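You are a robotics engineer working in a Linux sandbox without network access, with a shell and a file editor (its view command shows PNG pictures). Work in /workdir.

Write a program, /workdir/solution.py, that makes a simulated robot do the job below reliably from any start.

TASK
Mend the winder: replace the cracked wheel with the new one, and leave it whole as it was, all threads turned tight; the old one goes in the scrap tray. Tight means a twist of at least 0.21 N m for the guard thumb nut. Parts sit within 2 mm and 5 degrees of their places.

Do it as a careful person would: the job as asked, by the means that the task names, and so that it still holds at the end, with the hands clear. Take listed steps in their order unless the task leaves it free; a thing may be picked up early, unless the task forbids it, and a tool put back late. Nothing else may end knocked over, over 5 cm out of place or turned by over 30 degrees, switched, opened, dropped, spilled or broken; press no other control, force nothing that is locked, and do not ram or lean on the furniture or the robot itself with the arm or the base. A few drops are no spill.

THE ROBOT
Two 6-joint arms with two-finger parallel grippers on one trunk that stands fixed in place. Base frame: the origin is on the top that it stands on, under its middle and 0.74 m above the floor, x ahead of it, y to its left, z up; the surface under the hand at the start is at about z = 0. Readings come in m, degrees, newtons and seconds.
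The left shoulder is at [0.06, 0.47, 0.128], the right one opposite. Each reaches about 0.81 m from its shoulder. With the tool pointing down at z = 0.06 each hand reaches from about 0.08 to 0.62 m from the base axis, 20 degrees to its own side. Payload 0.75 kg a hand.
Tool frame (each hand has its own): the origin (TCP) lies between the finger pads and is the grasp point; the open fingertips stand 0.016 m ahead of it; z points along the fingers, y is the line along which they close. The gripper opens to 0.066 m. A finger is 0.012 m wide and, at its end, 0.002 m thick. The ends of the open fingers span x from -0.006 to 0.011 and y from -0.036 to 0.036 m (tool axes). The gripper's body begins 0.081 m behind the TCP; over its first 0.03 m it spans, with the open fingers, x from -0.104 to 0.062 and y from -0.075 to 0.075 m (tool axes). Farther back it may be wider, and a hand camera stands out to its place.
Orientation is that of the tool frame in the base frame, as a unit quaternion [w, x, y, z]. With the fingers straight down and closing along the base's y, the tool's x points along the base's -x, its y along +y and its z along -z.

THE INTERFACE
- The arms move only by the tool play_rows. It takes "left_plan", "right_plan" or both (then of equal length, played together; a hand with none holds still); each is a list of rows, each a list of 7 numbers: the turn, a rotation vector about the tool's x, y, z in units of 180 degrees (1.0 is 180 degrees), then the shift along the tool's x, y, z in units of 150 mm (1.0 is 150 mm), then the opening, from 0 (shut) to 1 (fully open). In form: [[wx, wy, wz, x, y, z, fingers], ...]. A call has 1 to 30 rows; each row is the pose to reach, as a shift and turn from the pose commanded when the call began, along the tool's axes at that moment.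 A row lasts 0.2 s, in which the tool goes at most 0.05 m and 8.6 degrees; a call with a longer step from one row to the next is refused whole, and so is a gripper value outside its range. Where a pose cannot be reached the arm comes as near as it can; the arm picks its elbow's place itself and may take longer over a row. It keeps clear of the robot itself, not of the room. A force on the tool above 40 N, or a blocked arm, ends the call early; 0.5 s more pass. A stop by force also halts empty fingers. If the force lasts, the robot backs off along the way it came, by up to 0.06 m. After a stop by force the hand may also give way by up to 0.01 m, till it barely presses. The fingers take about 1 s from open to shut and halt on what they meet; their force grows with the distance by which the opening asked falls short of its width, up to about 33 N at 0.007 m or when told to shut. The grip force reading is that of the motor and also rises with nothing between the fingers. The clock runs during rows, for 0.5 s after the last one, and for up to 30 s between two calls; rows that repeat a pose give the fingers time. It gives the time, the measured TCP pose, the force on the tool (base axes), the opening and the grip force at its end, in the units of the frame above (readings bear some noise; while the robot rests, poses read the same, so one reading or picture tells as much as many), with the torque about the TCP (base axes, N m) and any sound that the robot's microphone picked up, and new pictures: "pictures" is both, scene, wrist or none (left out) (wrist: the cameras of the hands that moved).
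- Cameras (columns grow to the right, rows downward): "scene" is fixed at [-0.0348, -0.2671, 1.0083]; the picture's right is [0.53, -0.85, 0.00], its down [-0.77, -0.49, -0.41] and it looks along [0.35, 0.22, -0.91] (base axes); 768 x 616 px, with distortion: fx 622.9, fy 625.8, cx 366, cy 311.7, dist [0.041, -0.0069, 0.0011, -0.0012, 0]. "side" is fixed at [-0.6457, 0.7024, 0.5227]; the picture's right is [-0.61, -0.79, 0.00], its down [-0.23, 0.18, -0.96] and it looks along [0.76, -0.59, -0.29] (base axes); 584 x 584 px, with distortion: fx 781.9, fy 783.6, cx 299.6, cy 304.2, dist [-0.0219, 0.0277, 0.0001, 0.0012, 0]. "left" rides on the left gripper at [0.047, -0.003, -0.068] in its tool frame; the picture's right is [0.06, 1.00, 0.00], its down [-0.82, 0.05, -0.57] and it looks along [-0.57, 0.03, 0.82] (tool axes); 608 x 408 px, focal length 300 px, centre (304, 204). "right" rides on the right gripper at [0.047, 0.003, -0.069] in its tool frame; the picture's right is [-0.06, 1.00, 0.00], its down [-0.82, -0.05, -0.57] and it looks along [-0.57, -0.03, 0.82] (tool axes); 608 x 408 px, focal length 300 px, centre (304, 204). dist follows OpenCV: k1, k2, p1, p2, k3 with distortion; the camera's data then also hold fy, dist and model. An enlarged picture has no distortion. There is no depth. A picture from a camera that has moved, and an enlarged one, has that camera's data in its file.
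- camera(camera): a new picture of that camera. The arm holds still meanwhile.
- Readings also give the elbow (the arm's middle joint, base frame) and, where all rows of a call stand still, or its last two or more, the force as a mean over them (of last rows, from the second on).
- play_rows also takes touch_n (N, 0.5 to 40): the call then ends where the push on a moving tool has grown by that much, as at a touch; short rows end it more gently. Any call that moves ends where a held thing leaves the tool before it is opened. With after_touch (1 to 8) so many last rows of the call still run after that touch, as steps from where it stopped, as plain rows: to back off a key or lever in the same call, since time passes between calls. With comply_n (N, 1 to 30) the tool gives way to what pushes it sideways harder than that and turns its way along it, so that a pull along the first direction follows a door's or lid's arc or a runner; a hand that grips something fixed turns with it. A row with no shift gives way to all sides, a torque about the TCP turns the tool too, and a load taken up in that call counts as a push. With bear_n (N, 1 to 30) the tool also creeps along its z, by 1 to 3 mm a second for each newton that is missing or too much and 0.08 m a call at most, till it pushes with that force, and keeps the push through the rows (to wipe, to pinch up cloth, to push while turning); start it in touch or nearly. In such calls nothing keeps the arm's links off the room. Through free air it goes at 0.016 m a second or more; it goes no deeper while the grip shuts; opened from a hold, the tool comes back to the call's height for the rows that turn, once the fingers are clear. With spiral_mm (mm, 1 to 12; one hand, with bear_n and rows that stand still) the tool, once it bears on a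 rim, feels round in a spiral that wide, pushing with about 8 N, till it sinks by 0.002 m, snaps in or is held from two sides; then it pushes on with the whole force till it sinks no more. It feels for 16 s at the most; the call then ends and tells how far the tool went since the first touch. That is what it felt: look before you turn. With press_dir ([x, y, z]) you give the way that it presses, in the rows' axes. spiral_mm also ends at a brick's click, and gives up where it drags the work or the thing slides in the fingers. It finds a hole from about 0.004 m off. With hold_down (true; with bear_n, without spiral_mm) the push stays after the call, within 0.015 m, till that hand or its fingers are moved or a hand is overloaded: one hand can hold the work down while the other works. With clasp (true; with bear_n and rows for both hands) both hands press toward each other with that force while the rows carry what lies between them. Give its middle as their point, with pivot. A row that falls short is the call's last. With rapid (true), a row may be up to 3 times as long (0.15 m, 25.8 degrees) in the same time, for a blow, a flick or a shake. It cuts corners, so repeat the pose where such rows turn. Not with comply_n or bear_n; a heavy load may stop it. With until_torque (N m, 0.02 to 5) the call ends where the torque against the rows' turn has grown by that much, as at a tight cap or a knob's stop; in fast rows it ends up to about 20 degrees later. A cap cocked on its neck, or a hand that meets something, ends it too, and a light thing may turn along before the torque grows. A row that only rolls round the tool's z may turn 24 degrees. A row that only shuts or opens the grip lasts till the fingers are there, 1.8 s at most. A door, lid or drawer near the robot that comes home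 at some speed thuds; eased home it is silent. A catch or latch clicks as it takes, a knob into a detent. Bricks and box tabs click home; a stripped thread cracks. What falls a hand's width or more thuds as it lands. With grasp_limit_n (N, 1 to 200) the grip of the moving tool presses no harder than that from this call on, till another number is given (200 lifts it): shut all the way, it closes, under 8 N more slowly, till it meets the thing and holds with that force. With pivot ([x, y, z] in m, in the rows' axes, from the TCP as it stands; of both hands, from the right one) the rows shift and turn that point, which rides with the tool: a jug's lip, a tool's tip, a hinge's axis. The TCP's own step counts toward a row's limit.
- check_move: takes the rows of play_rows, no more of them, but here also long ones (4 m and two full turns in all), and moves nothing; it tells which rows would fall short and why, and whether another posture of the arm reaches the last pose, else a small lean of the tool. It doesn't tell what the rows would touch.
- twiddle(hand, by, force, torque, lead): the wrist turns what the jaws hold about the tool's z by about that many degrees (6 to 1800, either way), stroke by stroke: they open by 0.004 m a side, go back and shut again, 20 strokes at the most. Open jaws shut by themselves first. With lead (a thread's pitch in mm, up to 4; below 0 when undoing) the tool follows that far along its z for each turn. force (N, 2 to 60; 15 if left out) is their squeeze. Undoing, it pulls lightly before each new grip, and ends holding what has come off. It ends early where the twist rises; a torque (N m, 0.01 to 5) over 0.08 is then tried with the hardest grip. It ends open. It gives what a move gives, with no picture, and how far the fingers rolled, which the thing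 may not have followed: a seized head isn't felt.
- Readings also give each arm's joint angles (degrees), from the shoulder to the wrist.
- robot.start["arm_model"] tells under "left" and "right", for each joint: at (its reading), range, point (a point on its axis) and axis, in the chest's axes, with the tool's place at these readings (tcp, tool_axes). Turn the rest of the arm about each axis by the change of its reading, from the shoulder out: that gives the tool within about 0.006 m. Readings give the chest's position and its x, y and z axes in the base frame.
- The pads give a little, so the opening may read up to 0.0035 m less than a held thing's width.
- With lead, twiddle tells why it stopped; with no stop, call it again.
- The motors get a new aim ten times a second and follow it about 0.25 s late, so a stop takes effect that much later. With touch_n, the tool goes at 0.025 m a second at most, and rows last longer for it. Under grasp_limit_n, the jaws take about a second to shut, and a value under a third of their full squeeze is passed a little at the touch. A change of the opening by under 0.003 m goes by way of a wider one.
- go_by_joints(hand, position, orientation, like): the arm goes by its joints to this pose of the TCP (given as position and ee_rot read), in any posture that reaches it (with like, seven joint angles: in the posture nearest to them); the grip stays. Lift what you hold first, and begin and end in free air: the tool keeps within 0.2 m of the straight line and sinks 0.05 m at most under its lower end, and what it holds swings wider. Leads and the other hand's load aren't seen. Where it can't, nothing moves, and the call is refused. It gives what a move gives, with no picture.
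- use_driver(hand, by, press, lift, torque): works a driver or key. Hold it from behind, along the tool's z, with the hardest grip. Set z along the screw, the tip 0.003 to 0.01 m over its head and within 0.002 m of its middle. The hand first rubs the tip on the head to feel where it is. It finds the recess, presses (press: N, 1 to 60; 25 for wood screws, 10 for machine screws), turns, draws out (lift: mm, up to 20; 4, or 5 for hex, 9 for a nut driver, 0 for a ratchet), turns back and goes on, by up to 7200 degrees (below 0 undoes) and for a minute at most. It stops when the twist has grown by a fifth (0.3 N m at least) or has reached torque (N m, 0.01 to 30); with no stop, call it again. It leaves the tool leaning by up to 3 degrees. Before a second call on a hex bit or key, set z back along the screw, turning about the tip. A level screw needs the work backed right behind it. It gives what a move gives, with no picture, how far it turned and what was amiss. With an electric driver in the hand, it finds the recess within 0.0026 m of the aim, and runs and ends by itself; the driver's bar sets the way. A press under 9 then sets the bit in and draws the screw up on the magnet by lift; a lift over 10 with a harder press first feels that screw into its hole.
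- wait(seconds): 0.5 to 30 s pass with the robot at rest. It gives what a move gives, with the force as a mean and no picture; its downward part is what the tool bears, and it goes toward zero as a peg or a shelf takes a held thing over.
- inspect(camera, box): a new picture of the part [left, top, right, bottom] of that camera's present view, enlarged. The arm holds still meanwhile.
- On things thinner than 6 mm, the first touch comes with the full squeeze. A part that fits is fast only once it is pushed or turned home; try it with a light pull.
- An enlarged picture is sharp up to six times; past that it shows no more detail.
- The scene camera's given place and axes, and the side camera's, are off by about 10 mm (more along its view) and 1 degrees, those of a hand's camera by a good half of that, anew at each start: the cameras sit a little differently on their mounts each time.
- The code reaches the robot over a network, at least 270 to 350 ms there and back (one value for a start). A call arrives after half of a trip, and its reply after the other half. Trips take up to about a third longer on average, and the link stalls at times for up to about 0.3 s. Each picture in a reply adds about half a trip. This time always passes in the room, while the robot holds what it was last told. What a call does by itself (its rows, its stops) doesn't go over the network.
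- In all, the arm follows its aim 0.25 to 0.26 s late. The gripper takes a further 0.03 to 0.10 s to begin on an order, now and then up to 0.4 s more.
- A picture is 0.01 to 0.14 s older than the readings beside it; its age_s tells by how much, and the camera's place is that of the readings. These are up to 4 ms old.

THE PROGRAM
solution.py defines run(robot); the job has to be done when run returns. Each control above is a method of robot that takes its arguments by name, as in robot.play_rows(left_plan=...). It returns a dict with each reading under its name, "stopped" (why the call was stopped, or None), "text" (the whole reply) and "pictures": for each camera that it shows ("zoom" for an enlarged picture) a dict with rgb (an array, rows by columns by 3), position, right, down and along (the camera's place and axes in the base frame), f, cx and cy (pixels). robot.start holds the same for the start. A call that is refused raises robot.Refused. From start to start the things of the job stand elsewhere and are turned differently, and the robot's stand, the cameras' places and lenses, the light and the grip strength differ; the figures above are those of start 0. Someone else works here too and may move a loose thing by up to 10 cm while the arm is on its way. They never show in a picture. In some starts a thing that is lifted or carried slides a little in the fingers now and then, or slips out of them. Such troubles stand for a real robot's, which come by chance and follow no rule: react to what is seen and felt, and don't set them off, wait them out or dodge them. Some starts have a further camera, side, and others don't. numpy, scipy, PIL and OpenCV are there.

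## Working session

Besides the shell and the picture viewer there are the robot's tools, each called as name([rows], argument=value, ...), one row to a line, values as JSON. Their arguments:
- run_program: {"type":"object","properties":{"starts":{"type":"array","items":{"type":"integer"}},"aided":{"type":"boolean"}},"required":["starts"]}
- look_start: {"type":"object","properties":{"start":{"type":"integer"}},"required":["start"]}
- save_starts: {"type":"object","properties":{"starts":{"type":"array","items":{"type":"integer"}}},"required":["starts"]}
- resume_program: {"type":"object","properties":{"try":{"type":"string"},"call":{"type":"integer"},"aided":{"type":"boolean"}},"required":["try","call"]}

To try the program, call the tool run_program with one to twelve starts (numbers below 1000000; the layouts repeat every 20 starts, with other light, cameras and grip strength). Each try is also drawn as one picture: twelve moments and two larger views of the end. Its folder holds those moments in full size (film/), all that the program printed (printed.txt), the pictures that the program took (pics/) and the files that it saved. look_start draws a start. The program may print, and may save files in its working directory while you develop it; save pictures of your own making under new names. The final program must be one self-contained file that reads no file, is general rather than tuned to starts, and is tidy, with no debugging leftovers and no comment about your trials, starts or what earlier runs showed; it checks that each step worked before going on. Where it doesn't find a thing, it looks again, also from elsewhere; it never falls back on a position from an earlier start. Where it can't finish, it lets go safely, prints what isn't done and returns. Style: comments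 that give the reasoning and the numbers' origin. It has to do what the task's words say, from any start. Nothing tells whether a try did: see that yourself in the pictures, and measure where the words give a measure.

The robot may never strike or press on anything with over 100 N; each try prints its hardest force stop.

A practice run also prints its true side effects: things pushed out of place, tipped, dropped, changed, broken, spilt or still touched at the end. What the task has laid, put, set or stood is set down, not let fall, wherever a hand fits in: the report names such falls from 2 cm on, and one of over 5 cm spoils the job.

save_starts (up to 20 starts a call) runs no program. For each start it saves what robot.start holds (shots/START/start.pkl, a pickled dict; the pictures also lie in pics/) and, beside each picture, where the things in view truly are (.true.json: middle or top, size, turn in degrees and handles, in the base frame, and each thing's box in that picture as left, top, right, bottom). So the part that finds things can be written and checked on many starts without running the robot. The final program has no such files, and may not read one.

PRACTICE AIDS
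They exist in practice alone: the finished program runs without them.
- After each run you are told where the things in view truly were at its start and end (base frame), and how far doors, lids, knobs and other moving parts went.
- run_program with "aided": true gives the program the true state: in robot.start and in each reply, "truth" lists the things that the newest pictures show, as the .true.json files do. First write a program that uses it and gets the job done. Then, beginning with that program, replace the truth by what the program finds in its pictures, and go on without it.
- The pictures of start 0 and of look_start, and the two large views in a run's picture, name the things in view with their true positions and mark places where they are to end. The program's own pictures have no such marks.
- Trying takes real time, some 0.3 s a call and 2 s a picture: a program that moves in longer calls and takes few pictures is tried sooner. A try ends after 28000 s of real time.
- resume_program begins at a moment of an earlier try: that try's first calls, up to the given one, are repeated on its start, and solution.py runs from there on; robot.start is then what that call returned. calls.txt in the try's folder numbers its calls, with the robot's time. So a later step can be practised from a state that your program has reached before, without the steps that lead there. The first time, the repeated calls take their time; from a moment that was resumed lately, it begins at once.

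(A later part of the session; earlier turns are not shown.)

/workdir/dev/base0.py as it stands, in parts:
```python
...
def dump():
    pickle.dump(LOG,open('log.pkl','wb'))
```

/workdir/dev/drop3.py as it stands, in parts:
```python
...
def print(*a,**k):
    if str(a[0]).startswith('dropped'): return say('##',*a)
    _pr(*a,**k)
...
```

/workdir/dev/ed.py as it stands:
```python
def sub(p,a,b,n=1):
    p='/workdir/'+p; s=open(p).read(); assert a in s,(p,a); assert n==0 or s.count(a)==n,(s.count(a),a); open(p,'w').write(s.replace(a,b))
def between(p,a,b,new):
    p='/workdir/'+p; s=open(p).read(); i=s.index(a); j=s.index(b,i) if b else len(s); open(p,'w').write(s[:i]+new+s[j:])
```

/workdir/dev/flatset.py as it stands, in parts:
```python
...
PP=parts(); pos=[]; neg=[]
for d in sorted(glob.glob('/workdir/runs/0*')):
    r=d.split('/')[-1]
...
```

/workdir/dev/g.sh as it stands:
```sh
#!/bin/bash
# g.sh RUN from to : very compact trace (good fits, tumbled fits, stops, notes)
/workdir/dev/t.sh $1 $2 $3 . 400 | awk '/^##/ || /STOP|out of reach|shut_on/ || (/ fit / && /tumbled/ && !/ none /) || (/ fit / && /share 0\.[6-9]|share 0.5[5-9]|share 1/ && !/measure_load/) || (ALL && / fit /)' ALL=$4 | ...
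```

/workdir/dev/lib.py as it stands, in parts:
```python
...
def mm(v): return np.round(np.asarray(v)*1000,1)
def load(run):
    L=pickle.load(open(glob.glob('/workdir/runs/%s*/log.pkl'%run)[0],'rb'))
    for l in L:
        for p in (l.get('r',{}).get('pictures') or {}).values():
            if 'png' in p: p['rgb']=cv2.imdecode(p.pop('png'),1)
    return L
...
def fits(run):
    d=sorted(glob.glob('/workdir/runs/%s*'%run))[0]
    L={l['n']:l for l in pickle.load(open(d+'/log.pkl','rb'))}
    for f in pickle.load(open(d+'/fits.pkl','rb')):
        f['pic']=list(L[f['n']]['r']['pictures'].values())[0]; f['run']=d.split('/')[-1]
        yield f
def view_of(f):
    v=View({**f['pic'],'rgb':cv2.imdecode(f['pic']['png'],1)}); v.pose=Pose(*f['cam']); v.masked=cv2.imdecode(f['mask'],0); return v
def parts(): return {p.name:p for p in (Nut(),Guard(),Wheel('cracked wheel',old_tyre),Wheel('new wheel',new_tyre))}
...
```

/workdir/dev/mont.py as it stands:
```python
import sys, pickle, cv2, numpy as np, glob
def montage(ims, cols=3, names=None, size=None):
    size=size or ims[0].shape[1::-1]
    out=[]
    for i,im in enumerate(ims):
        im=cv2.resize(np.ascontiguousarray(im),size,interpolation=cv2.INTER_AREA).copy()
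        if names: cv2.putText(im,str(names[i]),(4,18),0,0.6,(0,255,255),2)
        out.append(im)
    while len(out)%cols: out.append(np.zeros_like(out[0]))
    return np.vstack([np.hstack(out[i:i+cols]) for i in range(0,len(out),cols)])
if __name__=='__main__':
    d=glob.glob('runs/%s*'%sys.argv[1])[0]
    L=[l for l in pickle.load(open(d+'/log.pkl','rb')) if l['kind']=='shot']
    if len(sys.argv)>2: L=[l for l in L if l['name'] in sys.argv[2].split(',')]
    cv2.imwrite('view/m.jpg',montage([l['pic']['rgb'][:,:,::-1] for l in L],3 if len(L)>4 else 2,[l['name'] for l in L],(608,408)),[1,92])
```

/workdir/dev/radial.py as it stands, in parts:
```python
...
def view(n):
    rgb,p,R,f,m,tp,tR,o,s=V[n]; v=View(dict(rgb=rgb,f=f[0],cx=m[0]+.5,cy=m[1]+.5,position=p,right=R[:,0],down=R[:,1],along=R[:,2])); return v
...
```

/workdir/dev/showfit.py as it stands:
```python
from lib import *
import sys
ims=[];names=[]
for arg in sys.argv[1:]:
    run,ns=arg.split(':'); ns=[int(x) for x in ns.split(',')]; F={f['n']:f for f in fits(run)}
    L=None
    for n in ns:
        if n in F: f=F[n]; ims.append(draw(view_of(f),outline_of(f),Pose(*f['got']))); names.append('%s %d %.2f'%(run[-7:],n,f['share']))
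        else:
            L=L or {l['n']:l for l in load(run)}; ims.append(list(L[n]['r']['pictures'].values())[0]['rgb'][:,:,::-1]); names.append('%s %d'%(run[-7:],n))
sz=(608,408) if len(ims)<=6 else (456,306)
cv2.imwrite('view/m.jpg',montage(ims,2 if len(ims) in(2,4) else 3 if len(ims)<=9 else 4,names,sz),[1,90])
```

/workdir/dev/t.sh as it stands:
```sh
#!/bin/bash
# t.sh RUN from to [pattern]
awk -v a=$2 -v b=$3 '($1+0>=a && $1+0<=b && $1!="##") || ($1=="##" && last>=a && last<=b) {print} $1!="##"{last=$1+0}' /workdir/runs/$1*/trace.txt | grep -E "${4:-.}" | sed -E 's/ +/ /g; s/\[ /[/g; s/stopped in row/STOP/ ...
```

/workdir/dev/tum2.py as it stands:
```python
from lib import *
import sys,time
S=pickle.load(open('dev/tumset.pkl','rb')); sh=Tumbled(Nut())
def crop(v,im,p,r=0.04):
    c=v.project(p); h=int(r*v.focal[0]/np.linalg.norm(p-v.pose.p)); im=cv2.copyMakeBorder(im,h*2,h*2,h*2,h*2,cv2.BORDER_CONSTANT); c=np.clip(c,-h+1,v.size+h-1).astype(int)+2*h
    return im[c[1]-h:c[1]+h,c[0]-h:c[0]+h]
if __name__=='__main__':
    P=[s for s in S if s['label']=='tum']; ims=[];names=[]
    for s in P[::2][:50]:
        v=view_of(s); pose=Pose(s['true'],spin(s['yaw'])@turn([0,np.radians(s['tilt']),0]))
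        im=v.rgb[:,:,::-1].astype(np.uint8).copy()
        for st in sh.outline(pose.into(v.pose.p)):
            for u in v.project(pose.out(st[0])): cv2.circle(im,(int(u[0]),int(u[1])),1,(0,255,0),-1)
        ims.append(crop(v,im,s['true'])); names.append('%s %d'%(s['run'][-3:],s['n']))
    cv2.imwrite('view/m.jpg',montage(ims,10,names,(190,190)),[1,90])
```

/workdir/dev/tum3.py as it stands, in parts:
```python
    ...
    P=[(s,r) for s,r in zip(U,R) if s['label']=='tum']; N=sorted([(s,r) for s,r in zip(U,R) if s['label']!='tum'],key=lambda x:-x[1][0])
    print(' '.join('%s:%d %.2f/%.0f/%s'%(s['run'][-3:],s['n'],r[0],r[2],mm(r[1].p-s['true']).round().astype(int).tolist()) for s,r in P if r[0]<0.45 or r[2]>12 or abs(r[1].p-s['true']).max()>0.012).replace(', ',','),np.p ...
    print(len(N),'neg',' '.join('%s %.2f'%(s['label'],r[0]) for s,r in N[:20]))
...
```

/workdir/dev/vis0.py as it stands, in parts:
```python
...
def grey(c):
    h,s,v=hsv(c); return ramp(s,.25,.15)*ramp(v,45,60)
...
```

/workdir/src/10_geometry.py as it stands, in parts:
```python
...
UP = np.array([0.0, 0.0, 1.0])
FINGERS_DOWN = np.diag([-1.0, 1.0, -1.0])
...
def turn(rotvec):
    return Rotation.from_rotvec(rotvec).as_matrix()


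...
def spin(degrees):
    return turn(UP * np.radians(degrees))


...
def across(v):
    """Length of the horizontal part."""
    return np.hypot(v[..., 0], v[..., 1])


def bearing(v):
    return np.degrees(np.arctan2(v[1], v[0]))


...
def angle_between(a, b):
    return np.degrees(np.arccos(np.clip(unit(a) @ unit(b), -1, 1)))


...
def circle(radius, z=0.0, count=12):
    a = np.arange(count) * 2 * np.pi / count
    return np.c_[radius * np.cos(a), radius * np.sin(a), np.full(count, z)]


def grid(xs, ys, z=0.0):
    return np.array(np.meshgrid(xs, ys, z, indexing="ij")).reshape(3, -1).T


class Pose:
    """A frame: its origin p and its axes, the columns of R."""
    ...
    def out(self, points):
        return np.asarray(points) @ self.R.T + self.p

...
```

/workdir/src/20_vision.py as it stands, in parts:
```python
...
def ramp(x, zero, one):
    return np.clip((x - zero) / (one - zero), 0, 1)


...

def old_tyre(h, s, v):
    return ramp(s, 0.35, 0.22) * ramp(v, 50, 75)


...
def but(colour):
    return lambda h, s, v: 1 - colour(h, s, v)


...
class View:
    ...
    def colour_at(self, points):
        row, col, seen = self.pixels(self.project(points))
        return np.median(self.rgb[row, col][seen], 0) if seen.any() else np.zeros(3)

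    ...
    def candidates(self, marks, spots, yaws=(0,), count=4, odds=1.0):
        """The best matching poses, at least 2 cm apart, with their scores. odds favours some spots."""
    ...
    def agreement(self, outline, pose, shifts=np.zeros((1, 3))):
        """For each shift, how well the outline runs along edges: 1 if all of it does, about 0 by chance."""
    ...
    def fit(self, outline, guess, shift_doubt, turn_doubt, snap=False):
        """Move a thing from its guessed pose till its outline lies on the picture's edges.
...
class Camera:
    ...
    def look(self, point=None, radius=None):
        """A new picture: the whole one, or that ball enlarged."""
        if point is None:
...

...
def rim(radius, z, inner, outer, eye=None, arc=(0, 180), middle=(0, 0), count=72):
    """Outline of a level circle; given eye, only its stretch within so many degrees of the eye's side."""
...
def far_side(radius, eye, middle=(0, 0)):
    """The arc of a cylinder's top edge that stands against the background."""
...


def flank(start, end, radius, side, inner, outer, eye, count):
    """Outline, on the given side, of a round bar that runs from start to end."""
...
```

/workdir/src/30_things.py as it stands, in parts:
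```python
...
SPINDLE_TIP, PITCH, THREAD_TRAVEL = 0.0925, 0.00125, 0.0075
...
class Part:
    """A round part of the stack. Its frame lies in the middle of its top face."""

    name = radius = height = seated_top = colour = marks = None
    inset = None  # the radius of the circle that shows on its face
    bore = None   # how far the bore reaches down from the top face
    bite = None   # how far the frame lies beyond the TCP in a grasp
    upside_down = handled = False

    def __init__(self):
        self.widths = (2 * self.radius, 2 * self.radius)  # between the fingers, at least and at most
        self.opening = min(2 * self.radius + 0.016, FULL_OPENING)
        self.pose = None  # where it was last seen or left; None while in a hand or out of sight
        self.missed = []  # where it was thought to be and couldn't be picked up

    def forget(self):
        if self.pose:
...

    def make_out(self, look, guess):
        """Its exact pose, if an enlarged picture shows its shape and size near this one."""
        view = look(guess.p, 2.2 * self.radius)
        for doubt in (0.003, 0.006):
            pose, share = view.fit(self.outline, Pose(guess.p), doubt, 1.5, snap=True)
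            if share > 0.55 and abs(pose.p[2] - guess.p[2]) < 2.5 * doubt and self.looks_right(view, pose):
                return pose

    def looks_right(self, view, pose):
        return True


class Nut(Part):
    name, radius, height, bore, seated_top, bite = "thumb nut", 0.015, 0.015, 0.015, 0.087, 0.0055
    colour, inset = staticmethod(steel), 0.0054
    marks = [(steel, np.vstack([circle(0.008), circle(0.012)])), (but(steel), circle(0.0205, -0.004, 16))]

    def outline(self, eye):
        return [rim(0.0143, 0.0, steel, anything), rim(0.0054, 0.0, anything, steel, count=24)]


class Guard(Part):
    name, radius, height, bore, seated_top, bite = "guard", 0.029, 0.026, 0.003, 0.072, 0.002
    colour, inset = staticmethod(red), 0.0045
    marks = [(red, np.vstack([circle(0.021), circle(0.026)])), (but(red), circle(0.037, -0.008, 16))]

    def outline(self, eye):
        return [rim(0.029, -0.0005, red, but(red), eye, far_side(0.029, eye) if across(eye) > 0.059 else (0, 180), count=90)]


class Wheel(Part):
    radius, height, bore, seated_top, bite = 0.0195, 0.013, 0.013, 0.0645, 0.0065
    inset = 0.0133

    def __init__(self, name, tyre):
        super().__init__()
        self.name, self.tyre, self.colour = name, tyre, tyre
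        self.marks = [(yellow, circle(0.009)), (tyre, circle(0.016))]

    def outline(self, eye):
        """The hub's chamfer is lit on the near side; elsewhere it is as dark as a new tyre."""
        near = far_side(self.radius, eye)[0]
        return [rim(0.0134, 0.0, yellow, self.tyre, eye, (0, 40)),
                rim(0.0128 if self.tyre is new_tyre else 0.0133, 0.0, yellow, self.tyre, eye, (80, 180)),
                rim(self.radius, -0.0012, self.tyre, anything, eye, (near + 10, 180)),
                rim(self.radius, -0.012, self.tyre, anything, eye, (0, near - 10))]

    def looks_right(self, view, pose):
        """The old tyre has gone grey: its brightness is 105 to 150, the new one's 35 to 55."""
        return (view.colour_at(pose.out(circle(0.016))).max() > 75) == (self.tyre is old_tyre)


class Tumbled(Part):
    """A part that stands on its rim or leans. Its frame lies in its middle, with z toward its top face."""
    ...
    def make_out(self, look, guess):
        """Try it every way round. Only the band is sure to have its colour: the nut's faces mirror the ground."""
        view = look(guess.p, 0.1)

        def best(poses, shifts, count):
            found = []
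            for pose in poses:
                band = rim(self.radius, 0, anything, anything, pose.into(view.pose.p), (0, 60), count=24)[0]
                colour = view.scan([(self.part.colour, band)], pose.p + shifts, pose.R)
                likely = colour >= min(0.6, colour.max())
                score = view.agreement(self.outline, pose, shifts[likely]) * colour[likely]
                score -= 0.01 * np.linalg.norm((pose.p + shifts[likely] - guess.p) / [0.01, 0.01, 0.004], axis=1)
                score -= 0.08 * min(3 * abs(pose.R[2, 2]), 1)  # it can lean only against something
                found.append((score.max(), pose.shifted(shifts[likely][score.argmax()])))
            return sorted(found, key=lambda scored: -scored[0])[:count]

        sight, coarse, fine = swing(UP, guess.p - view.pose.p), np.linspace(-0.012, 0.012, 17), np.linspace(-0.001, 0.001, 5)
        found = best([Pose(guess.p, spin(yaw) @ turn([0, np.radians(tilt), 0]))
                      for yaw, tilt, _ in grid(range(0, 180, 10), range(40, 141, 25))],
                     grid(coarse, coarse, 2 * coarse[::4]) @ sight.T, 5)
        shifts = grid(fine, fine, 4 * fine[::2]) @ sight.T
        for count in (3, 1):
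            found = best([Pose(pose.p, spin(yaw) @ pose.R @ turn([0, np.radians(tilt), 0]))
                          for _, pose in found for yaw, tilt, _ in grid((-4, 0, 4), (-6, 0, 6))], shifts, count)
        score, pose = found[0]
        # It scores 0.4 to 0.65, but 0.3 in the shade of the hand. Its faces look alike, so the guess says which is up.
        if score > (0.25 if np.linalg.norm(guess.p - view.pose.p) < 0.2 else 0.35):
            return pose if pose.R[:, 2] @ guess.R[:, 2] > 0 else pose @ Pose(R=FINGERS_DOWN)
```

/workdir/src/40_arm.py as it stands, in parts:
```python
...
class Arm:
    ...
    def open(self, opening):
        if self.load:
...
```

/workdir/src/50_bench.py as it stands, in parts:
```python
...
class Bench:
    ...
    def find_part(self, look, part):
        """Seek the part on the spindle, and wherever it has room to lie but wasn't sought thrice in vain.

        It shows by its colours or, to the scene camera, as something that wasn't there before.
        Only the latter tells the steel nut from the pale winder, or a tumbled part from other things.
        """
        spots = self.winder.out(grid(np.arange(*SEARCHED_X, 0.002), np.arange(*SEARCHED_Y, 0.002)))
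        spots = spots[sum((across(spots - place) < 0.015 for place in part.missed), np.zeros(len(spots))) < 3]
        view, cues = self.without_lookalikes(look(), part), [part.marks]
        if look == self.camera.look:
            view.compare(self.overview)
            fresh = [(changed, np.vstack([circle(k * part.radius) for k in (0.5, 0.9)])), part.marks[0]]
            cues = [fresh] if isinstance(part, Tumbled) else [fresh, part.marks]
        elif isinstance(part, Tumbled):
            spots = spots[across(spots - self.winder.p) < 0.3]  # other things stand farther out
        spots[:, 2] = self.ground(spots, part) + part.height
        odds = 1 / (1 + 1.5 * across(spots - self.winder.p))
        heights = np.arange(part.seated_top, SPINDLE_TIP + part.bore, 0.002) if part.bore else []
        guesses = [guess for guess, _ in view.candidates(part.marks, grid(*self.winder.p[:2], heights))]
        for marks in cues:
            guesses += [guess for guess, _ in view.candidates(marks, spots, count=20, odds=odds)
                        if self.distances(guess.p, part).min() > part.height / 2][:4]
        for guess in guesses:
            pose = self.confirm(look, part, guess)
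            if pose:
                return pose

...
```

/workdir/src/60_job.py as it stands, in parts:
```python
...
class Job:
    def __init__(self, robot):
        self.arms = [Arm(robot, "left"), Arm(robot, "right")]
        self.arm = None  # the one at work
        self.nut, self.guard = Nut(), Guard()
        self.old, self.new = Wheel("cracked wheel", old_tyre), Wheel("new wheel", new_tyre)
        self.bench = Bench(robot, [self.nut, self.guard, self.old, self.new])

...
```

```bash
cd /workdir && for r in 187:125:160 191:127:215 192:167:260 198:145:400 190:143:570; do IFS=: read s a b <<<"$r"; echo "== $s"; dev/g.sh 029_start$s $a $b "" 120 | grep -v " W " | head -14; done
```

```text
== 187
 131 fit find_part guard 0.92 at [86 23 24] ERR [-1 0 -1] tt 180
 136 fit see guard 0.70 at [88 23 26] ERR [0 0 0] tt 180
 147 fit see guard 0.73 at [88 23 26] ERR [0 0 0] tt 180
 151 fit see guard 0.79 at [87 24 26] ERR [-0 1 0] tt 180
 155 l 231 grasp>shut_on>open 1 p 87 25 25 lag 0 -3 -2 F -1 5 0 M -0.03 o 56 
## fell guard [88 55 13] 180 -137.0
## dropped; trying again
== 191
 141 fit find_part tumbled guard 0.53 at [-122. 83. 24.] t40 y80 ERR [7. 1. 3.] true 162 97.0
 146 fit see tumbled guard 0.81 at [-132. 77. 13.] t34 y64 ERR [-3. -5. -8.] true 162 97.0
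 151 fit see tumbled guard 0.85 at [-132. 76. 13.] t34 y76 ERR [-3. -6. -8.] true 162 97.0
 161 fit see tumbled guard 0.85 at [-128. 77. 14.] t34 y112 ERR [1. -5. -8.] true 162 97.0
 167 fit see tumbled guard 0.71 at [-129. 79. 17.] t46 y96 ERR [-1. -3. -4.] true 162 97.0
 175 l 266 grasp>shut_on>open 1 p -129 80 25 lag -1 -1 6 F 0 -4 0 M 0 o 58 
 185 l 280 put_down>sink>shift 7 p -140 175 20 lag 0 2 -5 F 0 -0 -0 M 0 o 58 STOP 6 touch
 192 fit see guard 0.92 at [-139. 183 26] ERR [-2. -0 0] tt 180
 202 fit see guard 0.89 at [-138 183 26] ERR [-1 -0 0] tt 180
 207 fit see guard 0.80 at [-138 183 26] ERR [-1 -0 0] tt 180
 208 l 305 grasp>shut_on>open 1 p -138 183 28 lag -1 3 -6 F -0 0 2 M -0.08 o 56 
## fell guard [-138 185 13] 180 -20.0
## dropped; trying again
== 192
 176 fit find_part tumbled guard 0.43 at [-61. 113. 33.] t90 y174 ERR [-0. -1. 4.] true 90 174.0
 181 fit see tumbled guard 0.38 at [-59. 115. 30.] t90 y174 ERR [2. 1. 0.] true 90 174.0
 192 fit see tumbled guard 0.32 at [-60. 115. 29.] t90 y176 ERR [2. 1. 0.] true 90 174.0
 196 fit see tumbled guard 0.36 at [-60. 115. 29.] t90 y170 ERR [2. 1. 0.] true 90 174.0
 203 l 296 grasp>shut_on>open 1 p -60 113 35 lag -1 1 -3 F 0 -3 1 M 0.04 o 55 
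 213 l 311 put_down>sink>shift 7 p -159 94 29 lag -2 0 -4 F -0 -1 0 M -0.02 o 55 STOP 7 touch
 222 fit find_part guard 0.84 at [-149 82 26. ] ERR [-1 -0 0. ] tt 0
 227 fit see guard 0.88 at [-149 82 26. ] ERR [-1 -0 0. ] tt 0
 237 fit see guard 0.80 at [-150 82 26] ERR [-2 -0 0] tt 0
 241 fit see guard 0.84 at [-150 82. 26] ERR [-2 -1. 0] tt 0
 242 l 340 grasp>shut_on>open 1 p -149 82 28 lag -2 2 -4 F 1 -0 8 M 0 o 56 
 253 l 355 put_down>sink>shift 8 p -119 79 28 lag -2 1 -4 F -0 -0 1 M 0.02 o 56 STOP 6 touch
 256 fit see guard 0.90 at [-119 80. 25] ERR [-2 -0. -0] tt 0
## done: take off the guard
== 198
 180 fit find_part tumbled guard 0.57 at [29. 20. 101.] t40 y56 ERR [14. 22. 27.] true 36 158.0
 186 fit see tumbled guard 0.42 at [19. 2. 83.] t84 y94 ERR [4. 4. 9.] true 36 158.0
 192 fit see tumbled guard 0.63 at [13. -2. 71.] t134 y146 ERR [-2. 0. -3.] true 36 158.0
 198 fit see tumbled guard 0.75 at [14. -4. 70.] t152 y166 ERR [-1. -2. -4.] true 36 158.0
 209 fit see tumbled guard 0.77 at [15. -2. 74.] t146 y156 ERR [0. -0. 0.] true 36 158.0
 214 fit see tumbled guard 0.72 at [15. -2. 74.] t146 y146 ERR [0. -0. 0.] true 36 158.0
 215 l 320 grasp>shut_on>open 1 p 15 -1 80 lag -2 -1 -3 F -1 2 0 M -0.01 o 57 
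 226 l 342 put_down>sink>shift 7 p -103 127 37 lag -3 0 -4 F 0 -0 -1 M -0.06 o 55 STOP 5 touch
 227 l 344 put_down>sink>shift 5 p -103 127 36 lag -3 0 0 F 0 0 0 M -0.08 o 55 STOP 3 touch
 234 fit see tumbled guard 0.45 at [-98. 136. 22.] t90 y40 ERR [4. 3. -6.] true 90 40.0
 239 fit see tumbled guard 0.48 at [-98. 134. 26.] t90 y38 ERR [4. 1. -2.] true 90 40.0
 249 fit see tumbled guard 0.38 at [-98. 135. 26.] t90 y36 ERR [4. 2. -2.] true 90 40.0
 260 fit see tumbled guard 0.41 at [-99. 135. 26.] t90 y40 ERR [3. 2. -2.] true 90 40.0
 270 fit see tumbled guard 0.33 at [-98. 134. 26.] t90 y40 ERR [4. 1. -2.] true 90 40.0
== 190
 202 fit find_part tumbled guard 0.52 at [27. -16. 60.] t40 y80 ERR [26. -24. -15.] true 44 0.0
 230 fit find_part guard 0.57 at [0 -2 77] ERR [-0 -10 -10] tt 44
 312 fit find_part tumbled guard 0.52 at [17. -3. 70.] t34 y80 ERR [16. -11. -5.] true 44 179.0
 376 fit find_part tumbled guard 0.51 at [27. -17. 62.] t40 y80 ERR [26. -25. -13.] true 44 179.0
 455 fit find_part tumbled guard 0.50 at [17. -4. 68.] t46 y80 ERR [16. -12. -7.] true 44 179.0
 464 fit see tumbled guard 0.43 at [6. 12. 87.] t40 y166 ERR [5. 4. 12.] true 44 179.0
 470 fit see tumbled guard 0.57 at [1. 8. 73.] t46 y86 ERR [-0. -0. -2.] true 44 179.0
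 476 fit see tumbled guard 0.49 at [-0. 8. 73.] t28 y172 ERR [-1. 0. -2.] true 44 179.0
 490 fit see tumbled guard 0.40 at [4. 0. 62.] t40 y46 ERR [3. -8. -13.] true 44 179.0
 498 fit see tumbled guard 0.50 at [1. 7. 73.] t28 y14 ERR [0. -1. -2.] true 44 179.0
 504 fit see tumbled guard 0.55 at [2. 8. 74.] t40 y94 ERR [1. 0. -1.] true 44 179.0
 518 fit see tumbled guard 0.68 at [1. 7. 74.] t40 y96 ERR [0. -1. -1.] true 44 179.0
 523 fit see tumbled guard 0.66 at [1. 7. 74.] t40 y92 ERR [-0. -1. -1.] true 44 179.0
 524 l 871 grasp>shut_on>open 1 p 1 6 82 lag -1 2 -7 F -1 2 3 M 0.02 o 58 
```

```bash
cd /workdir && python3 dev/showfit.py 029_start187:131,136,151 029_start191:141,151,167 029_start192:176,181,196 029_start190:202,470,518
```

```text
(no output)
```

View /workdir/view/m.jpg

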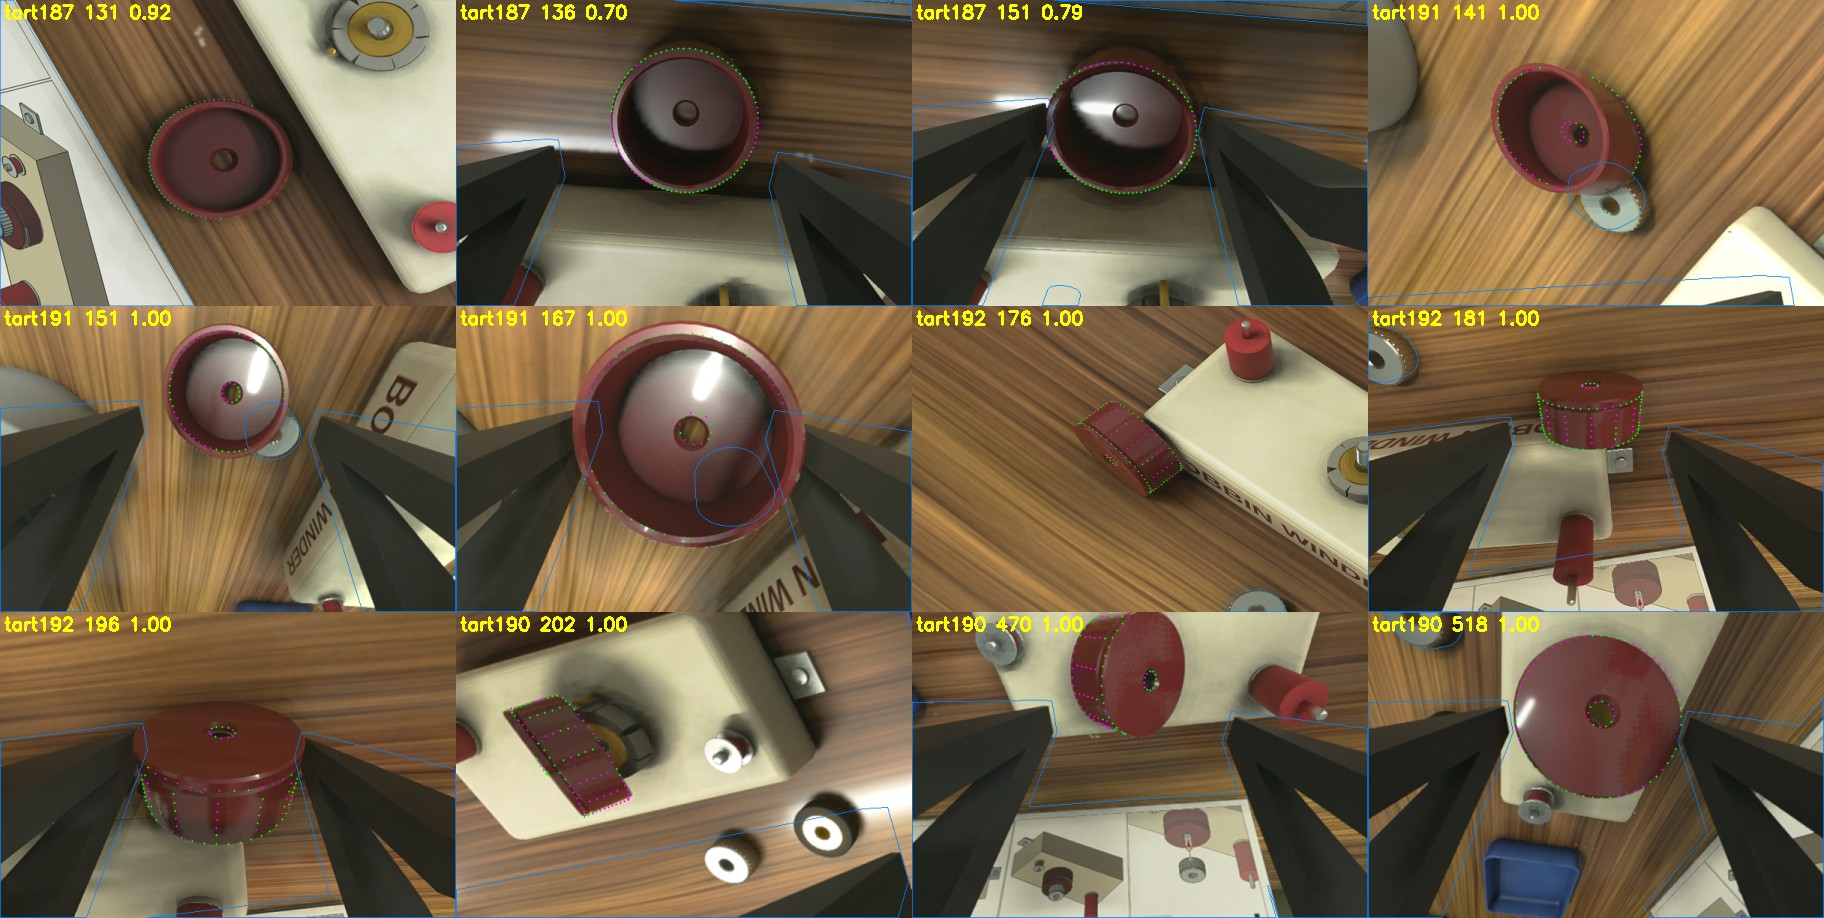

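```bash
cd /workdir && cat > /tmp/t4.py <<'EOF'
import sys; sys.path.insert(0,'/workdir/dev')
from lib import *
def prof(f,z,rs):
    v=view_of(f); P=Pose(*f['got'])
    return np.array([v.agreement(lambda eye:[rim(r,z,anything,anything,count=48)],P)[0] for r in rs])
U=[f for r in('029_start187','029_start191') for f in fits(r) if f['kind']=='guard' and f['truth'] and f['truth'][1]==180 and f['share']>0.6 and not f['where'].endswith('measure_load')]
pos,neg=pickle.load(open('/tmp/flatset.pkl','rb')); G=[f for f in pos if f['kind']=='guard' and f['share']>0.6][::14]
print(len(U),len(G))
rs=np.arange(0.023,0.0301,0.0005); print(mm(rs))
print('open z0',np.mean([prof(f,0,rs) for f in U],0).round(2)); print('open floor',np.mean([prof(f,-0.023,rs) for f in U],0).round(2)); print('closed',np.mean([prof(f,0,rs) for f in G],0).round(2))
rs=np.arange(0.0035,0.0081,0.0005); print(mm(rs))
for z in (0,-0.021,-0.023,-0.025): print('open',z,np.mean([prof(f,z,rs) for f in U],0).round(2))
print('closed',np.mean([prof(f,0,rs) for f in G],0).round(2))
EOF
python3 /tmp/t4.py; cat dev/tum4.py | head -40
```

```text
22 40
[23.  23.5 24.  24.5 25.  25.5 26.  26.5 27.  27.5 28.  28.5 29.  29.5 30. ]
open z0 [0.1  0.14 0.23 0.42 0.65 0.73 0.57 0.57 0.38 0.24 0.54 0.61 0.67 0.4  0.11]
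open floor [0.23 0.23 0.23 0.22 0.22 0.25 0.29 0.29 0.26 0.23 0.24 0.28 0.28 0.24 0.16]
closed [0.01 0.01 0.01 0.01 0.01 0.01 0.01 0.01 0.04 0.21 0.53 0.71 0.75 0.56 0.21]
[3.5 4.  4.5 5.  5.5 6.  6.5 7.  7.5 8. ]
open 0 [0.05 0.05 0.08 0.08 0.05 0.04 0.04 0.04 0.03 0.01]
open -0.021 [ 0.18  0.28  0.44  0.48  0.54  0.7   0.59  0.17 -0.03 -0.04]
open -0.023 [ 0.23  0.42  0.56  0.37  0.55  0.67  0.49  0.23  0.08 -0.02]
open -0.025 [0.36 0.46 0.54 0.51 0.47 0.44 0.34 0.23 0.15 0.1 ]
closed [ 0.17  0.35  0.44  0.34  0.25  0.39  0.3   0.05 -0.02 -0.03]
from tum2 import *
from multiprocessing import Pool
def one(s):
    v=view_of(s); t=time.time(); pose=sh.make_out(lambda *a:v,Pose(s['guess'][0]))
    if not pose: return None
    ax=[spin(s['yaw'])@turn([0,np.radians(k*s['tilt']),0])@UP for k in (1,-1)]
    return pose,min(min(angle_between(a,pose.R[:,2]),angle_between(-a,pose.R[:,2])) for a in ax),time.time()-t
if __name__=='__main__':
    seen=set(); U=[]
    for s in S:
        key=(s['run'],tuple(np.round(s['guess'][0]/0.004)),tuple(np.round(s['cam'][0]/0.01)))
        if key not in seen and s['label'] in('tum','no') and (s['label']!='no' or across(s['guess'][0]-[0.2,0,0])<0.3): seen.add(key); U.append(s)
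    with Pool(2) as p: R=p.map(one,U,4)
    P=[(s,r) for s,r in zip(U,R) if s['label']=='tum']
    print('missed',[(s['run'][-3:],s['n']) for s,r in P if not r],'of',len(P))
    print(' '.join('%s:%d %.0f/%s'%(s['run'][-3:],s['n'],r[1],mm(r[0].p-s['true']).round().astype(int).tolist()) for s,r in P if r and (r[1]>12 or abs(r[0].p-s['true']).max()>0.005)).replace(', ',','))
    print('false',sum(bool(r) for s,r in zip(U,R) if s['label']=='no'),'of',len(U)-len(P),'time',np.mean([r[2] for r in R if r]))
```

```bash
cd /workdir && cat > /tmp/e3.py <<'EOF'
import sys; sys.path.insert(0,'/workdir/dev')
from ed import *
J='src/60_job.py'; B='src/50_bench.py'; T='src/30_things.py'; V='src/20_vision.py'
sub(V,'''def old_tyre(h, s, v):
    return ramp(s, 0.35, 0.22) * ramp(v, 50, 75)
''','''def old_tyre(h, s, v):
    return ramp(s, 0.42, 0.28) * ramp(v, 30, 50)
''')
sub(T,'''    inset = None  # the radius of the circle that shows on its face
    bore = None   # how far the bore reaches down from the top face
    bite = None   # how far the frame lies beyond the TCP in a grasp
    upside_down = handled = False
''','''    insets = None  # the radii of the circles that show on its top and its bottom face
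    bore = None    # how far the bore reaches down from the top face
    bite = None    # how far the frame lies beyond the TCP in a grasp
    knurled = upside_down = handled = False
''')
sub(T,'''    colour, inset = staticmethod(steel), 0.0054
''','''    colour, insets, knurled = staticmethod(steel), (0.0054, 0.0054), True
''')
sub(T,'''0.026, 0.003, 0.072, 0.002
    colour, inset = staticmethod(red), 0.0045
''','''0.026, 0.003, 0.072, -0.003
    colour, insets = staticmethod(red), (0.0045, 0.0254)
''')
sub(T,'''    inset = 0.0133
''','''    insets = (0.0133, 0.0133)
''')
sub(T,'''self.looks_right(view, pose)''','''self.recognise(view, pose)''')
sub(T,'''    def looks_right(self, view, pose):
        return True
''','''    def recognise(self, view, pose):
        """Whether what has this outline is the part."""
        return True

    def perches(self):
        """Where it may be on the spindle, in the winder's frame."""
        return grid(0.0, 0.0, np.arange(self.seated_top, SPINDLE_TIP + self.bore, 0.002))
''')
sub(T,'''        return [rim(0.029, -0.0005, red, but(red), eye, far_side(0.029, eye) if across(eye) > 0.059 else (0, 180), count=90)]
''','''        arc = far_side(self.radius, eye) if across(eye) > 0.059 else (0, 180)  # its lip hides its skirt till then
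        return [rim(self.radius, -0.0005, red, but(red), eye, arc, count=90)]

    def recognise(self, view, pose):
        """It is a cup, so it also shows which way up it is: the mouth's edge scores 0.7, the plain top 0."""
        self.upside_down = view.agreement(lambda eye: [rim(self.insets[1], 0.0, anything, anything)], pose)[0] > 0.3
        return True
''')
sub(T,'''    def looks_right(self, view, pose):
        """The old tyre has gone grey: its brightness is 105 to 150, the new one's 35 to 55."""
        return (view.colour_at(pose.out(circle(0.016))).max() > 75) == (self.tyre is old_tyre)
''','''    def recognise(self, view, pose):
        """The old tyre has gone grey. From shade to full light its brightness is 60 to 170, the new one's 25 to 80."""
        brightness = view.colour_at(pose.out(circle(0.016))).max()
        return brightness > 50 if self.tyre is old_tyre else 0 < brightness < 92
''')
between(T,'''    def outline(self, eye):
        """The circle on the face that shows''','''    def make_out(self, look, guess):
        """Try it''','''    def perches(self):
        """Only a cup can hang askew on the spindle; a ring slides on or falls off."""
        return grid(*[np.linspace(-0.012, 0.012, 7)] * 2, [0.076] if self.part.bore < self.part.height else [])

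    def outline(self, eye):
        """The face that shows, and the band. A steel face mirrors the ground, and is seen only from the front."""
        part, either, sideways = self.part, (anything, anything), np.cross(UP, eye)
        face, inset = np.copysign(part.height / 2, eye[2]), part.insets[int(eye[2] < 0)]
        circles = [rim(inset, face, *either, count=max(int(1500 * inset), 12)),
                   rim(self.radius - 0.0005, face, *either, count=60)]
        if across(eye) < (0.7 * abs(eye[2]) if part.knurled else 1.2 * self.radius):
            return circles
        ends = np.outer((face - np.sign(face) * 0.0011, np.sign(face) * 0.0011 - face), UP)  # it is chamfered
        flanks = [flank(*ends, self.radius, side, *either, eye, 12) for side in (sideways, -sideways)]
        arcs = [rim(self.radius, z, *either, eye, (0, far_side(self.radius, eye)[0]), count=48) for z in ends[:, 2]]
        if not part.knurled:
            return flanks + (circles + arcs[1:] if abs(eye[2]) > part.height else arcs)
        ribs = [spin(bearing(eye) + angle) @ [self.radius, 0, 0] for angle in range(-50, 51, 25)]
        return circles[:1] + flanks + arcs + [flank(*(0.6 * ends + rib), 0.0, sideways, *either, eye, 5) for rib in ribs]

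''')
sub(T,'''                      for yaw, tilt, _ in grid(range(0, 180, 10), range(40, 141, 25))],''',
'''                      for yaw, tilt, _ in grid(range(0, 180 if alike else 360, 10), range(15, 166, 25))],''')
sub(T,'''        view = look(guess.p, 0.1)
''','''        view, alike = look(guess.p, 0.1), self.part.insets[0] == self.part.insets[1]
''')
sub(T,'''        # It scores 0.4 to 0.65, but 0.3 in the shade of the hand. Its faces look alike, so the guess says which is up.
        if score > (0.25 if np.linalg.norm(guess.p - view.pose.p) < 0.2 else 0.35):
            return pose if pose.R[:, 2] @ guess.R[:, 2] > 0 else pose @ Pose(R=FINGERS_DOWN)
''','''        # It scores 0.4 to 0.8, but 0.3 in the shade of the hand. Where its faces look alike, the guess says which is up.
        if score > (0.25 if np.linalg.norm(guess.p - view.pose.p) < 0.2 else 0.35):
            return max(pose, pose @ Pose(R=FINGERS_DOWN), key=lambda way: (
                view.agreement(self.outline, way)[0] + 0.02 * np.sign(way.R[:, 2] @ guess.R[:, 2])))
''')
sub(B,'''        heights = np.arange(part.seated_top, SPINDLE_TIP + part.bore, 0.002) if part.bore else []
        guesses = [guess for guess, _ in view.candidates(part.marks, grid(*self.winder.p[:2], heights))]
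''','''        guesses = [guess for guess, _ in view.candidates(part.marks, self.winder.out(part.perches()), count=1)]
''')
EOF
cp -r src /tmp/src_before_cup; python3 /tmp/e3.py && cat > dev/tum5.py <<'EOF'
from lib import *
from multiprocessing import Pool
import time,os,sys
PP=parts()
if not os.path.exists('/tmp/tum5.pkl'):
    S=[]
    for d in sorted(glob.glob('/workdir/runs/0*')):
        r=d.split('/')[-1]
        if r<'028' or not os.path.exists(d+'/fits.pkl'): continue
        seen=set()
        for f in fits(r):
            k=f['kind'].replace('tumbled ','')
            if k not in PP or k=='thumb nut' or f['n'] in seen or f['where'].endswith('measure_load') or not f['truth']: continue
            seen.add(f['n']); t=f['truth']; tum=f['kind']!=k
            true=t[0] if tum else t[0]+f['W'][0]-UP*PP[k].height/2
            g=f['guess'][0]-(0 if tum else UP*PP[k].height/2); off=np.linalg.norm(g-true)
            if off<0.025 and 10<t[1]<170: S.append(dict(f,part=k,true=true,tilt=t[1],g=g,label='tum',zoomed=not tum))
            elif tum and off>0.07: S.append(dict(f,part=k,true=true,tilt=t[1],g=g,label='no',zoomed=False))
    U=[];seen=set()
    for s in S:
        key=(s['run'],s['part'],tuple(np.round(s['g']/0.008)),tuple(np.round(s['cam'][0]/0.02)),s['zoomed'])
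        if key not in seen: seen.add(key); U.append(s)
    pickle.dump(U,open('/tmp/tum5.pkl','wb'))
U=pickle.load(open('/tmp/tum5.pkl','rb'))
def one(s):
    v=view_of(s); t=time.time(); sh=Tumbled(PP[s['part']]); pose=sh.make_out(lambda *a:v,Pose(s['g']))
    return pose and (pose,v.agreement(sh.outline,pose)[0],time.time()-t)
if __name__=='__main__':
    with Pool(2) as p: R=p.map(one,U,2)
    pickle.dump([r and ((r[0].p,r[0].R),r[1]) for r in R],open('/tmp/tum5res.pkl','wb'))
    for k in ('guard','cracked wheel','new wheel'):
        P=[(s,r) for s,r in zip(U,R) if s['label']=='tum' and s['part']==k]; bad=[]
        for s,r in P:
            if not r: bad.append('%s:%d none'%(s['run'][-3:],s['n'])); continue
            t=angle_between(r[0].R[:,2],UP); dt=abs(t-s['tilt']) if k=='guard' else abs(min(t,180-t)-min(s['tilt'],180-s['tilt']))
            if dt>10 or abs(r[0].p-s['true']).max()>0.006: bad.append('%s:%d t%.0f/%d %s %.2f'%(s['run'][-3:],s['n'],t,s['tilt'],str(mm(r[0].p-s['true']).round().astype(int).tolist()).replace(' ',''),r[1]))
        print(k,len(P),'bad',len(bad),'; '.join(bad))
        N=[(s,r) for s,r in zip(U,R) if s['label']=='no' and s['part']==k]
        print('  false',['%s:%d %.2f'%(s['run'][-3:],s['n'],r[1]) for s,r in N if r],'of',len(N),' true scores',np.percentile([r[1] for s,r in P if r],[0,10,50]))
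    print('time',np.mean([r[2] for r in R if r]))
EOF
time python3 dev/tum5.py
```

```text
guard 105 bad 59 175:128 t21/25 [-2,2,-8] 0.66; 175:129 none; 175:130 none; 175:132 none; 175:136 t34/25 [9,-1,-3] 0.84; 175:144 t9/25 [0,3,0] 0.83; 175:160 t34/25 [6,-4,-3] 0.85; 175:161 t40/25 [9,8,10] 0.68; 175:167 t15/25 [1,2,1] 0.92; 175:196 t15/25 [2,2,-1] 0.62; 175:226 none; 175:240 t15/25 [2,3,-1] 0.64; 175:249 none; 175:254 t34/25 [6,-4,-7] 0.84; 175:271 t53/25 [-2,2,-8] 0.53; 175:285 t15/25 [2,2,-1] 0.63; 175:287 t15/25 [2,3,1] 0.63; 186:156 none; 186:165 t40/39 [1,-13,-8] 0.73; 186:171 t65/39 [4,4,6] 0.47; 186:173 t77/39 [4,20,27] 0.52; 186:177 t9/39 [1,-4,-19] 0.53; 186:178 none; 186:184 none; 186:187 t15/39 [-3,-4,-25] 0.55; 186:189 t21/39 [3,0,-4] 0.62; 186:190 t46/39 [9,-2,21] 0.52; 186:246 t15/39 [6,6,7] 0.55; 186:279 none; 186:321 t9/39 [1,-5,-21] 0.53; 186:369 none; 186:394 t21/39 [6,6,9] 0.43; 186:468 none; 190:180 t15/44 [-2,3,-8] 0.50; 190:183 t21/44 [-1,-4,0] 0.59; 190:281 t9/44 [-4,-6,20] 0.58; 190:412 none; 190:419 none; 190:431 none; 190:476 t15/44 [0,0,-2] 0.53; 190:490 t90/44 [2,2,-1] 0.30; 190:498 t21/44 [0,-1,-2] 0.53; 191:136 t40/162 [6,-3,-1] 0.52; 191:137 t40/162 [2,-7,-9] 0.46; 191:138 none; 191:141 t40/162 [7,-1,0] 0.63; 191:146 t34/162 [-3,-5,-8] 0.81; 191:151 t27/162 [-2,-3,-4] 0.87; 191:161 t27/162 [0,-4,-8] 0.82; 191:167 t46/162 [-1,-3,-4] 0.71; 192:173 t78/90 [9,3,-9] 0.43; 198:150 none; 198:151 t34/36 [0,-3,11] 0.65; 198:158 t9/36 [6,-7,9] 0.47; 198:175 t90/36 [1,4,8] 0.45; 198:198 t21/36 [0,-2,-4] 0.81; 198:364 t90/90 [-4,2,-16] 0.41; 198:365 t90/90 [-5,3,-15] 0.41; 198:366 t90/90 [-2,0,15] 0.52
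  false [] of 6  true scores [0.3033 0.4354 0.6114]
cracked wheel 19 bad 13 191:318 t90/90 [4,4,-10] 0.47; 191:324 t90/90 [9,2,-7] 0.60; 192:331 t27/43 [-3,0,-3] 0.48; 192:342 t40/43 [-6,3,-18] 0.41; 192:349 t46/43 [-5,-2,-14] 0.43; 192:362 t15/43 [-4,-2,-10] 0.36; 192:372 t46/43 [-6,3,-18] 0.41; 192:379 t40/43 [-3,-1,-11] 0.42; 192:445 t65/43 [-7,2,-10] 0.52; 192:465 t40/43 [-1,-2,-11] 0.54; 192:478 t15/43 [-3,0,-3] 0.42; 192:543 t27/43 [-1,0,-3] 0.40; 192:653 t15/43 [-2,-1,-3] 0.39
  false ['188:301 0.52', '188:310 0.69', '188:311 0.55', '188:312 0.56', '188:313 0.35', '192:435 0.46', '192:456 0.47', '192:457 0.43'] of 23  true scores [0.3602 0.3988 0.484 ]
new wheel 12 bad 6 190:779 none; 190:788 t90/90 [7,-2,-2] 0.61; 190:793 t90/90 [7,-1,-2] 0.67; 190:803 t90/90 [6,-1,-2] 0.66; 198:662 t90/90 [3,-12,4] 0.58; 198:665 t90/90 [4,-13,1] 0.67
  false ['178:204 0.82', '178:209 0.80', '178:214 0.73', '178:227 0.67', '178:234 0.79', '178:239 0.78', '178:251 0.65', '178:269 0.55'] of 29  true scores [0.5178 0.5789 0.6578]
time 1.9397570874955918
real	2m54.843s
user	5m40.555s
sys	0m2.103s
```

```bash
cd /workdir && cat > dev/v1.py <<'EOF'
import lib; from lib import *
def outline(self, eye):
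    part, sideways = self.part, np.cross(UP, eye)
    against = part.colour, (but(red) if part.colour is red else anything)
    face, inset = np.copysign(part.height / 2 - 0.001, eye[2]), part.insets[int(eye[2] < 0)]
    near = far_side(self.radius, eye)[0] if across(eye) > 1.2 * self.radius else 0
    stretches = [rim(self.radius, face, *against, eye, (near, 180), count=60)]
    if abs(eye[2]) > part.height:
        stretches.append(rim(inset, face + np.copysign(0.001, face), anything, anything, count=max(int(1500 * inset), 12)))
    else:
        stretches = [rim(self.radius, face, *against, eye, (0, near), count=60)]
    if near:
        stretches += [flank(UP * face, -UP * face, self.radius, side, *against, eye, 8) for side in (sideways, -sideways)]
        stretches.append(rim(self.radius, -face, *against, eye, (0, near), count=60))
    return stretches
def make_out(self, look, guess):
    view, alike = look(guess.p, 3*self.radius), self.part.insets[0] == self.part.insets[1]
    found=[]
    for yaw, tilt, _ in grid(range(0, 360, 45), (25, 75) if alike else (25, 75, 105, 155)):
        pose=Pose(guess.p, spin(yaw) @ turn([0, np.radians(tilt), 0]))
        pose,share=view.fit(self.outline,pose,0.008,20)
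        found.append((share,pose))
    found.sort(key=lambda x:-x[0])
    found=[view.fit(self.outline,pose,0.004,10)[::-1] for _,pose in found[:6]]
    share,pose=max(found,key=lambda x:x[0]+view.agreement(self.outline,x[1])[0])
    self.share=share
    if share>0.3: return pose
Tumbled.outline=outline; Tumbled.make_out=make_out
EOF
sed -i 's/^PP=parts()/PP=parts()\nif len(sys.argv)>1: exec(open("dev\/"+sys.argv[1]+".py").read())/; s/return pose and (pose,v.agreement(sh.outline,pose)\[0\],time.time()-t)/return pose and (pose,getattr(sh,"share",0) or v.agreement(sh.outline,pose)[0],time.time()-t)/' dev/tum5.py; time python3 dev/tum5.py v1
```

```text
multiprocessing.pool.RemoteTraceback: 
"""
Traceback (most recent call last):
  File "/workdir/dev/tum5.py", line 27, in one
    v=view_of(s); t=time.time(); sh=Tumbled(PP[s['part']]); pose=sh.make_out(lambda *a:v,Pose(s['g']))
                                                                 ~~~~~~~~~~~^^^^^^^^^^^^^^^^^^^^^^^^^^
  File "<string>", line 21, in make_out
  File "/workdir/src/20_vision.py", line 227, in fit
    points = np.vstack([s[0] for s in stretches])
ValueError: need at least one array to concatenate
"""

The above exception was the direct cause of the following exception:

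Traceback (most recent call last):
  File "/workdir/dev/tum5.py", line 30, in <module>
    with Pool(2) as p: R=p.map(one,U,2)
                         ~~~~~^^^^^^^^^
ValueError: need at least one array to concatenate

real	1m20.974s
user	2m38.921s
sys	0m0.570s
```

```bash
cd /workdir && sed -i 's/if abs(eye\[2\]) > part.height:/if abs(eye[2]) > part.height or not near:/' dev/v1.py && time python3 dev/tum5.py v1 2>&1 | tail -8
```

```text
guard 105 bad 50 175:132 t54/25 [-2,0,-3] 0.47; 175:136 t34/25 [8,-7,-12] 0.38; 175:142 t36/25 [4,-6,-6] 0.40; 175:161 t33/25 [8,2,3] 0.61; 175:167 t15/25 [1,2,1] 0.93; 175:180 t115/25 [-2,0,3] 0.38; 175:254 t31/25 [7,-6,-11] 0.47; 175:260 none; 186:154 t37/39 [-2,0,7] 0.58; 186:165 t36/39 [2,-10,-5] 0.80; 186:171 t36/39 [2,5,11] 0.62; 186:173 t39/39 [1,4,12] 0.68; 186:177 t40/39 [2,-4,-16] 0.44; 186:178 t148/39 [-2,0,11] 0.32; 186:187 t13/39 [-1,-4,-18] 0.60; 186:234 t35/39 [-1,-12,-12] 0.85; 186:279 t41/39 [-27,-17,2] 0.59; 186:321 t40/39 [2,-4,-16] 0.43; 186:394 t35/39 [-1,1,6] 0.67; 190:164 t36/44 [4,-12,-14] 0.48; 190:176 none; 190:183 t40/44 [-1,-3,-9] 0.53; 190:190 t42/44 [-2,-4,-9] 0.36; 190:230 t39/44 [2,-6,-7] 0.40; 190:261 t35/44 [2,-7,-9] 0.63; 190:352 t40/44 [-1,-4,-9] 0.40; 190:412 t24/44 [1,8,8] 0.59; 190:416 t38/44 [-2,-4,-13] 0.38; 190:431 t143/44 [-2,-5,-7] 0.46; 190:464 none; 191:137 t74/162 [5,0,3] 0.47; 191:138 t160/162 [3,-7,-8] 0.44; 191:161 t149/162 [-1,-2,0] 0.74; 192:173 t104/90 [6,-2,-11] 0.31; 192:176 t77/90 [3,-1,6] 0.35; 198:151 t32/36 [0,-3,8] 0.52; 198:158 none; 198:162 t83/36 [-2,9,6] 0.41; 198:174 t82/36 [-6,-6,-9] 0.37; 198:234 t98/90 [3,4,-8] 0.32; 198:239 t81/90 [14,11,-21] 0.47; 198:249 none; 198:253 none; 198:274 none; 198:364 t87/90 [-4,2,-13] 0.55; 198:365 t87/90 [-5,2,-12] 0.55; 198:366 t87/90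 [-4,2,-14] 0.49; 198:373 t89/90 [-4,-4,-8] 0.47; 198:384 none; 198:391 none
  false [] of 6  true scores [0.307  0.383  0.6044]
cracked wheel 19 bad 6 191:318 t89/90 [8,3,-6] 0.60; 191:324 t96/90 [0,7,6] 0.42; 192:315 t41/43 [2,9,12] 0.90; 192:445 t138/43 [3,7,9] 0.90; 192:467 t137/43 [3,9,10] 0.79; 192:478 t43/43 [-3,0,-6] 0.85
  false ['188:299 0.42', '188:301 0.67', '188:302 0.39', '188:310 0.67', '188:311 0.57', '188:312 0.36', '188:313 0.60', '188:321 0.37', '188:322 0.43', '188:323 0.54', '188:324 0.56', '192:303 0.41', '192:304 0.59', '192:313 0.43', '192:314 0.46', '192:435 0.38', '192:448 0.38', '192:456 0.70', '192:457 0.54', '192:458 0.45', '192:459 0.43'] of 23  true scores [0.4211 0.6505 0.8108]
new wheel 12 bad 7 190:779 none; 190:788 t91/90 [8,-2,-2] 0.75; 190:793 t89/90 [7,-2,-3] 0.69; 190:803 t89/90 [6,-1,-2] 0.45; 190:807 t88/90 [6,-1,-2] 0.46; 198:662 t91/90 [5,-15,-6] 0.61; 198:665 t91/90 [3,-13,2] 0.64
  false ['178:204 0.54', '178:214 0.44', '178:234 0.34', '178:251 0.31', '178:268 0.49', '178:269 0.44', '178:270 0.38', '178:275 0.38', '178:277 0.31', '178:287 0.32', '178:288 0.34', '178:289 0.45', '178:293 0.52', '178:294 0.62', '178:301 0.36', '188:428 0.57', '188:510 0.40'] of 29  true scores [0.4526 0.4632 0.7263]
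time 0.8085669061032738
real	1m19.090s
user	2m35.767s
sys	0m0.523s
```

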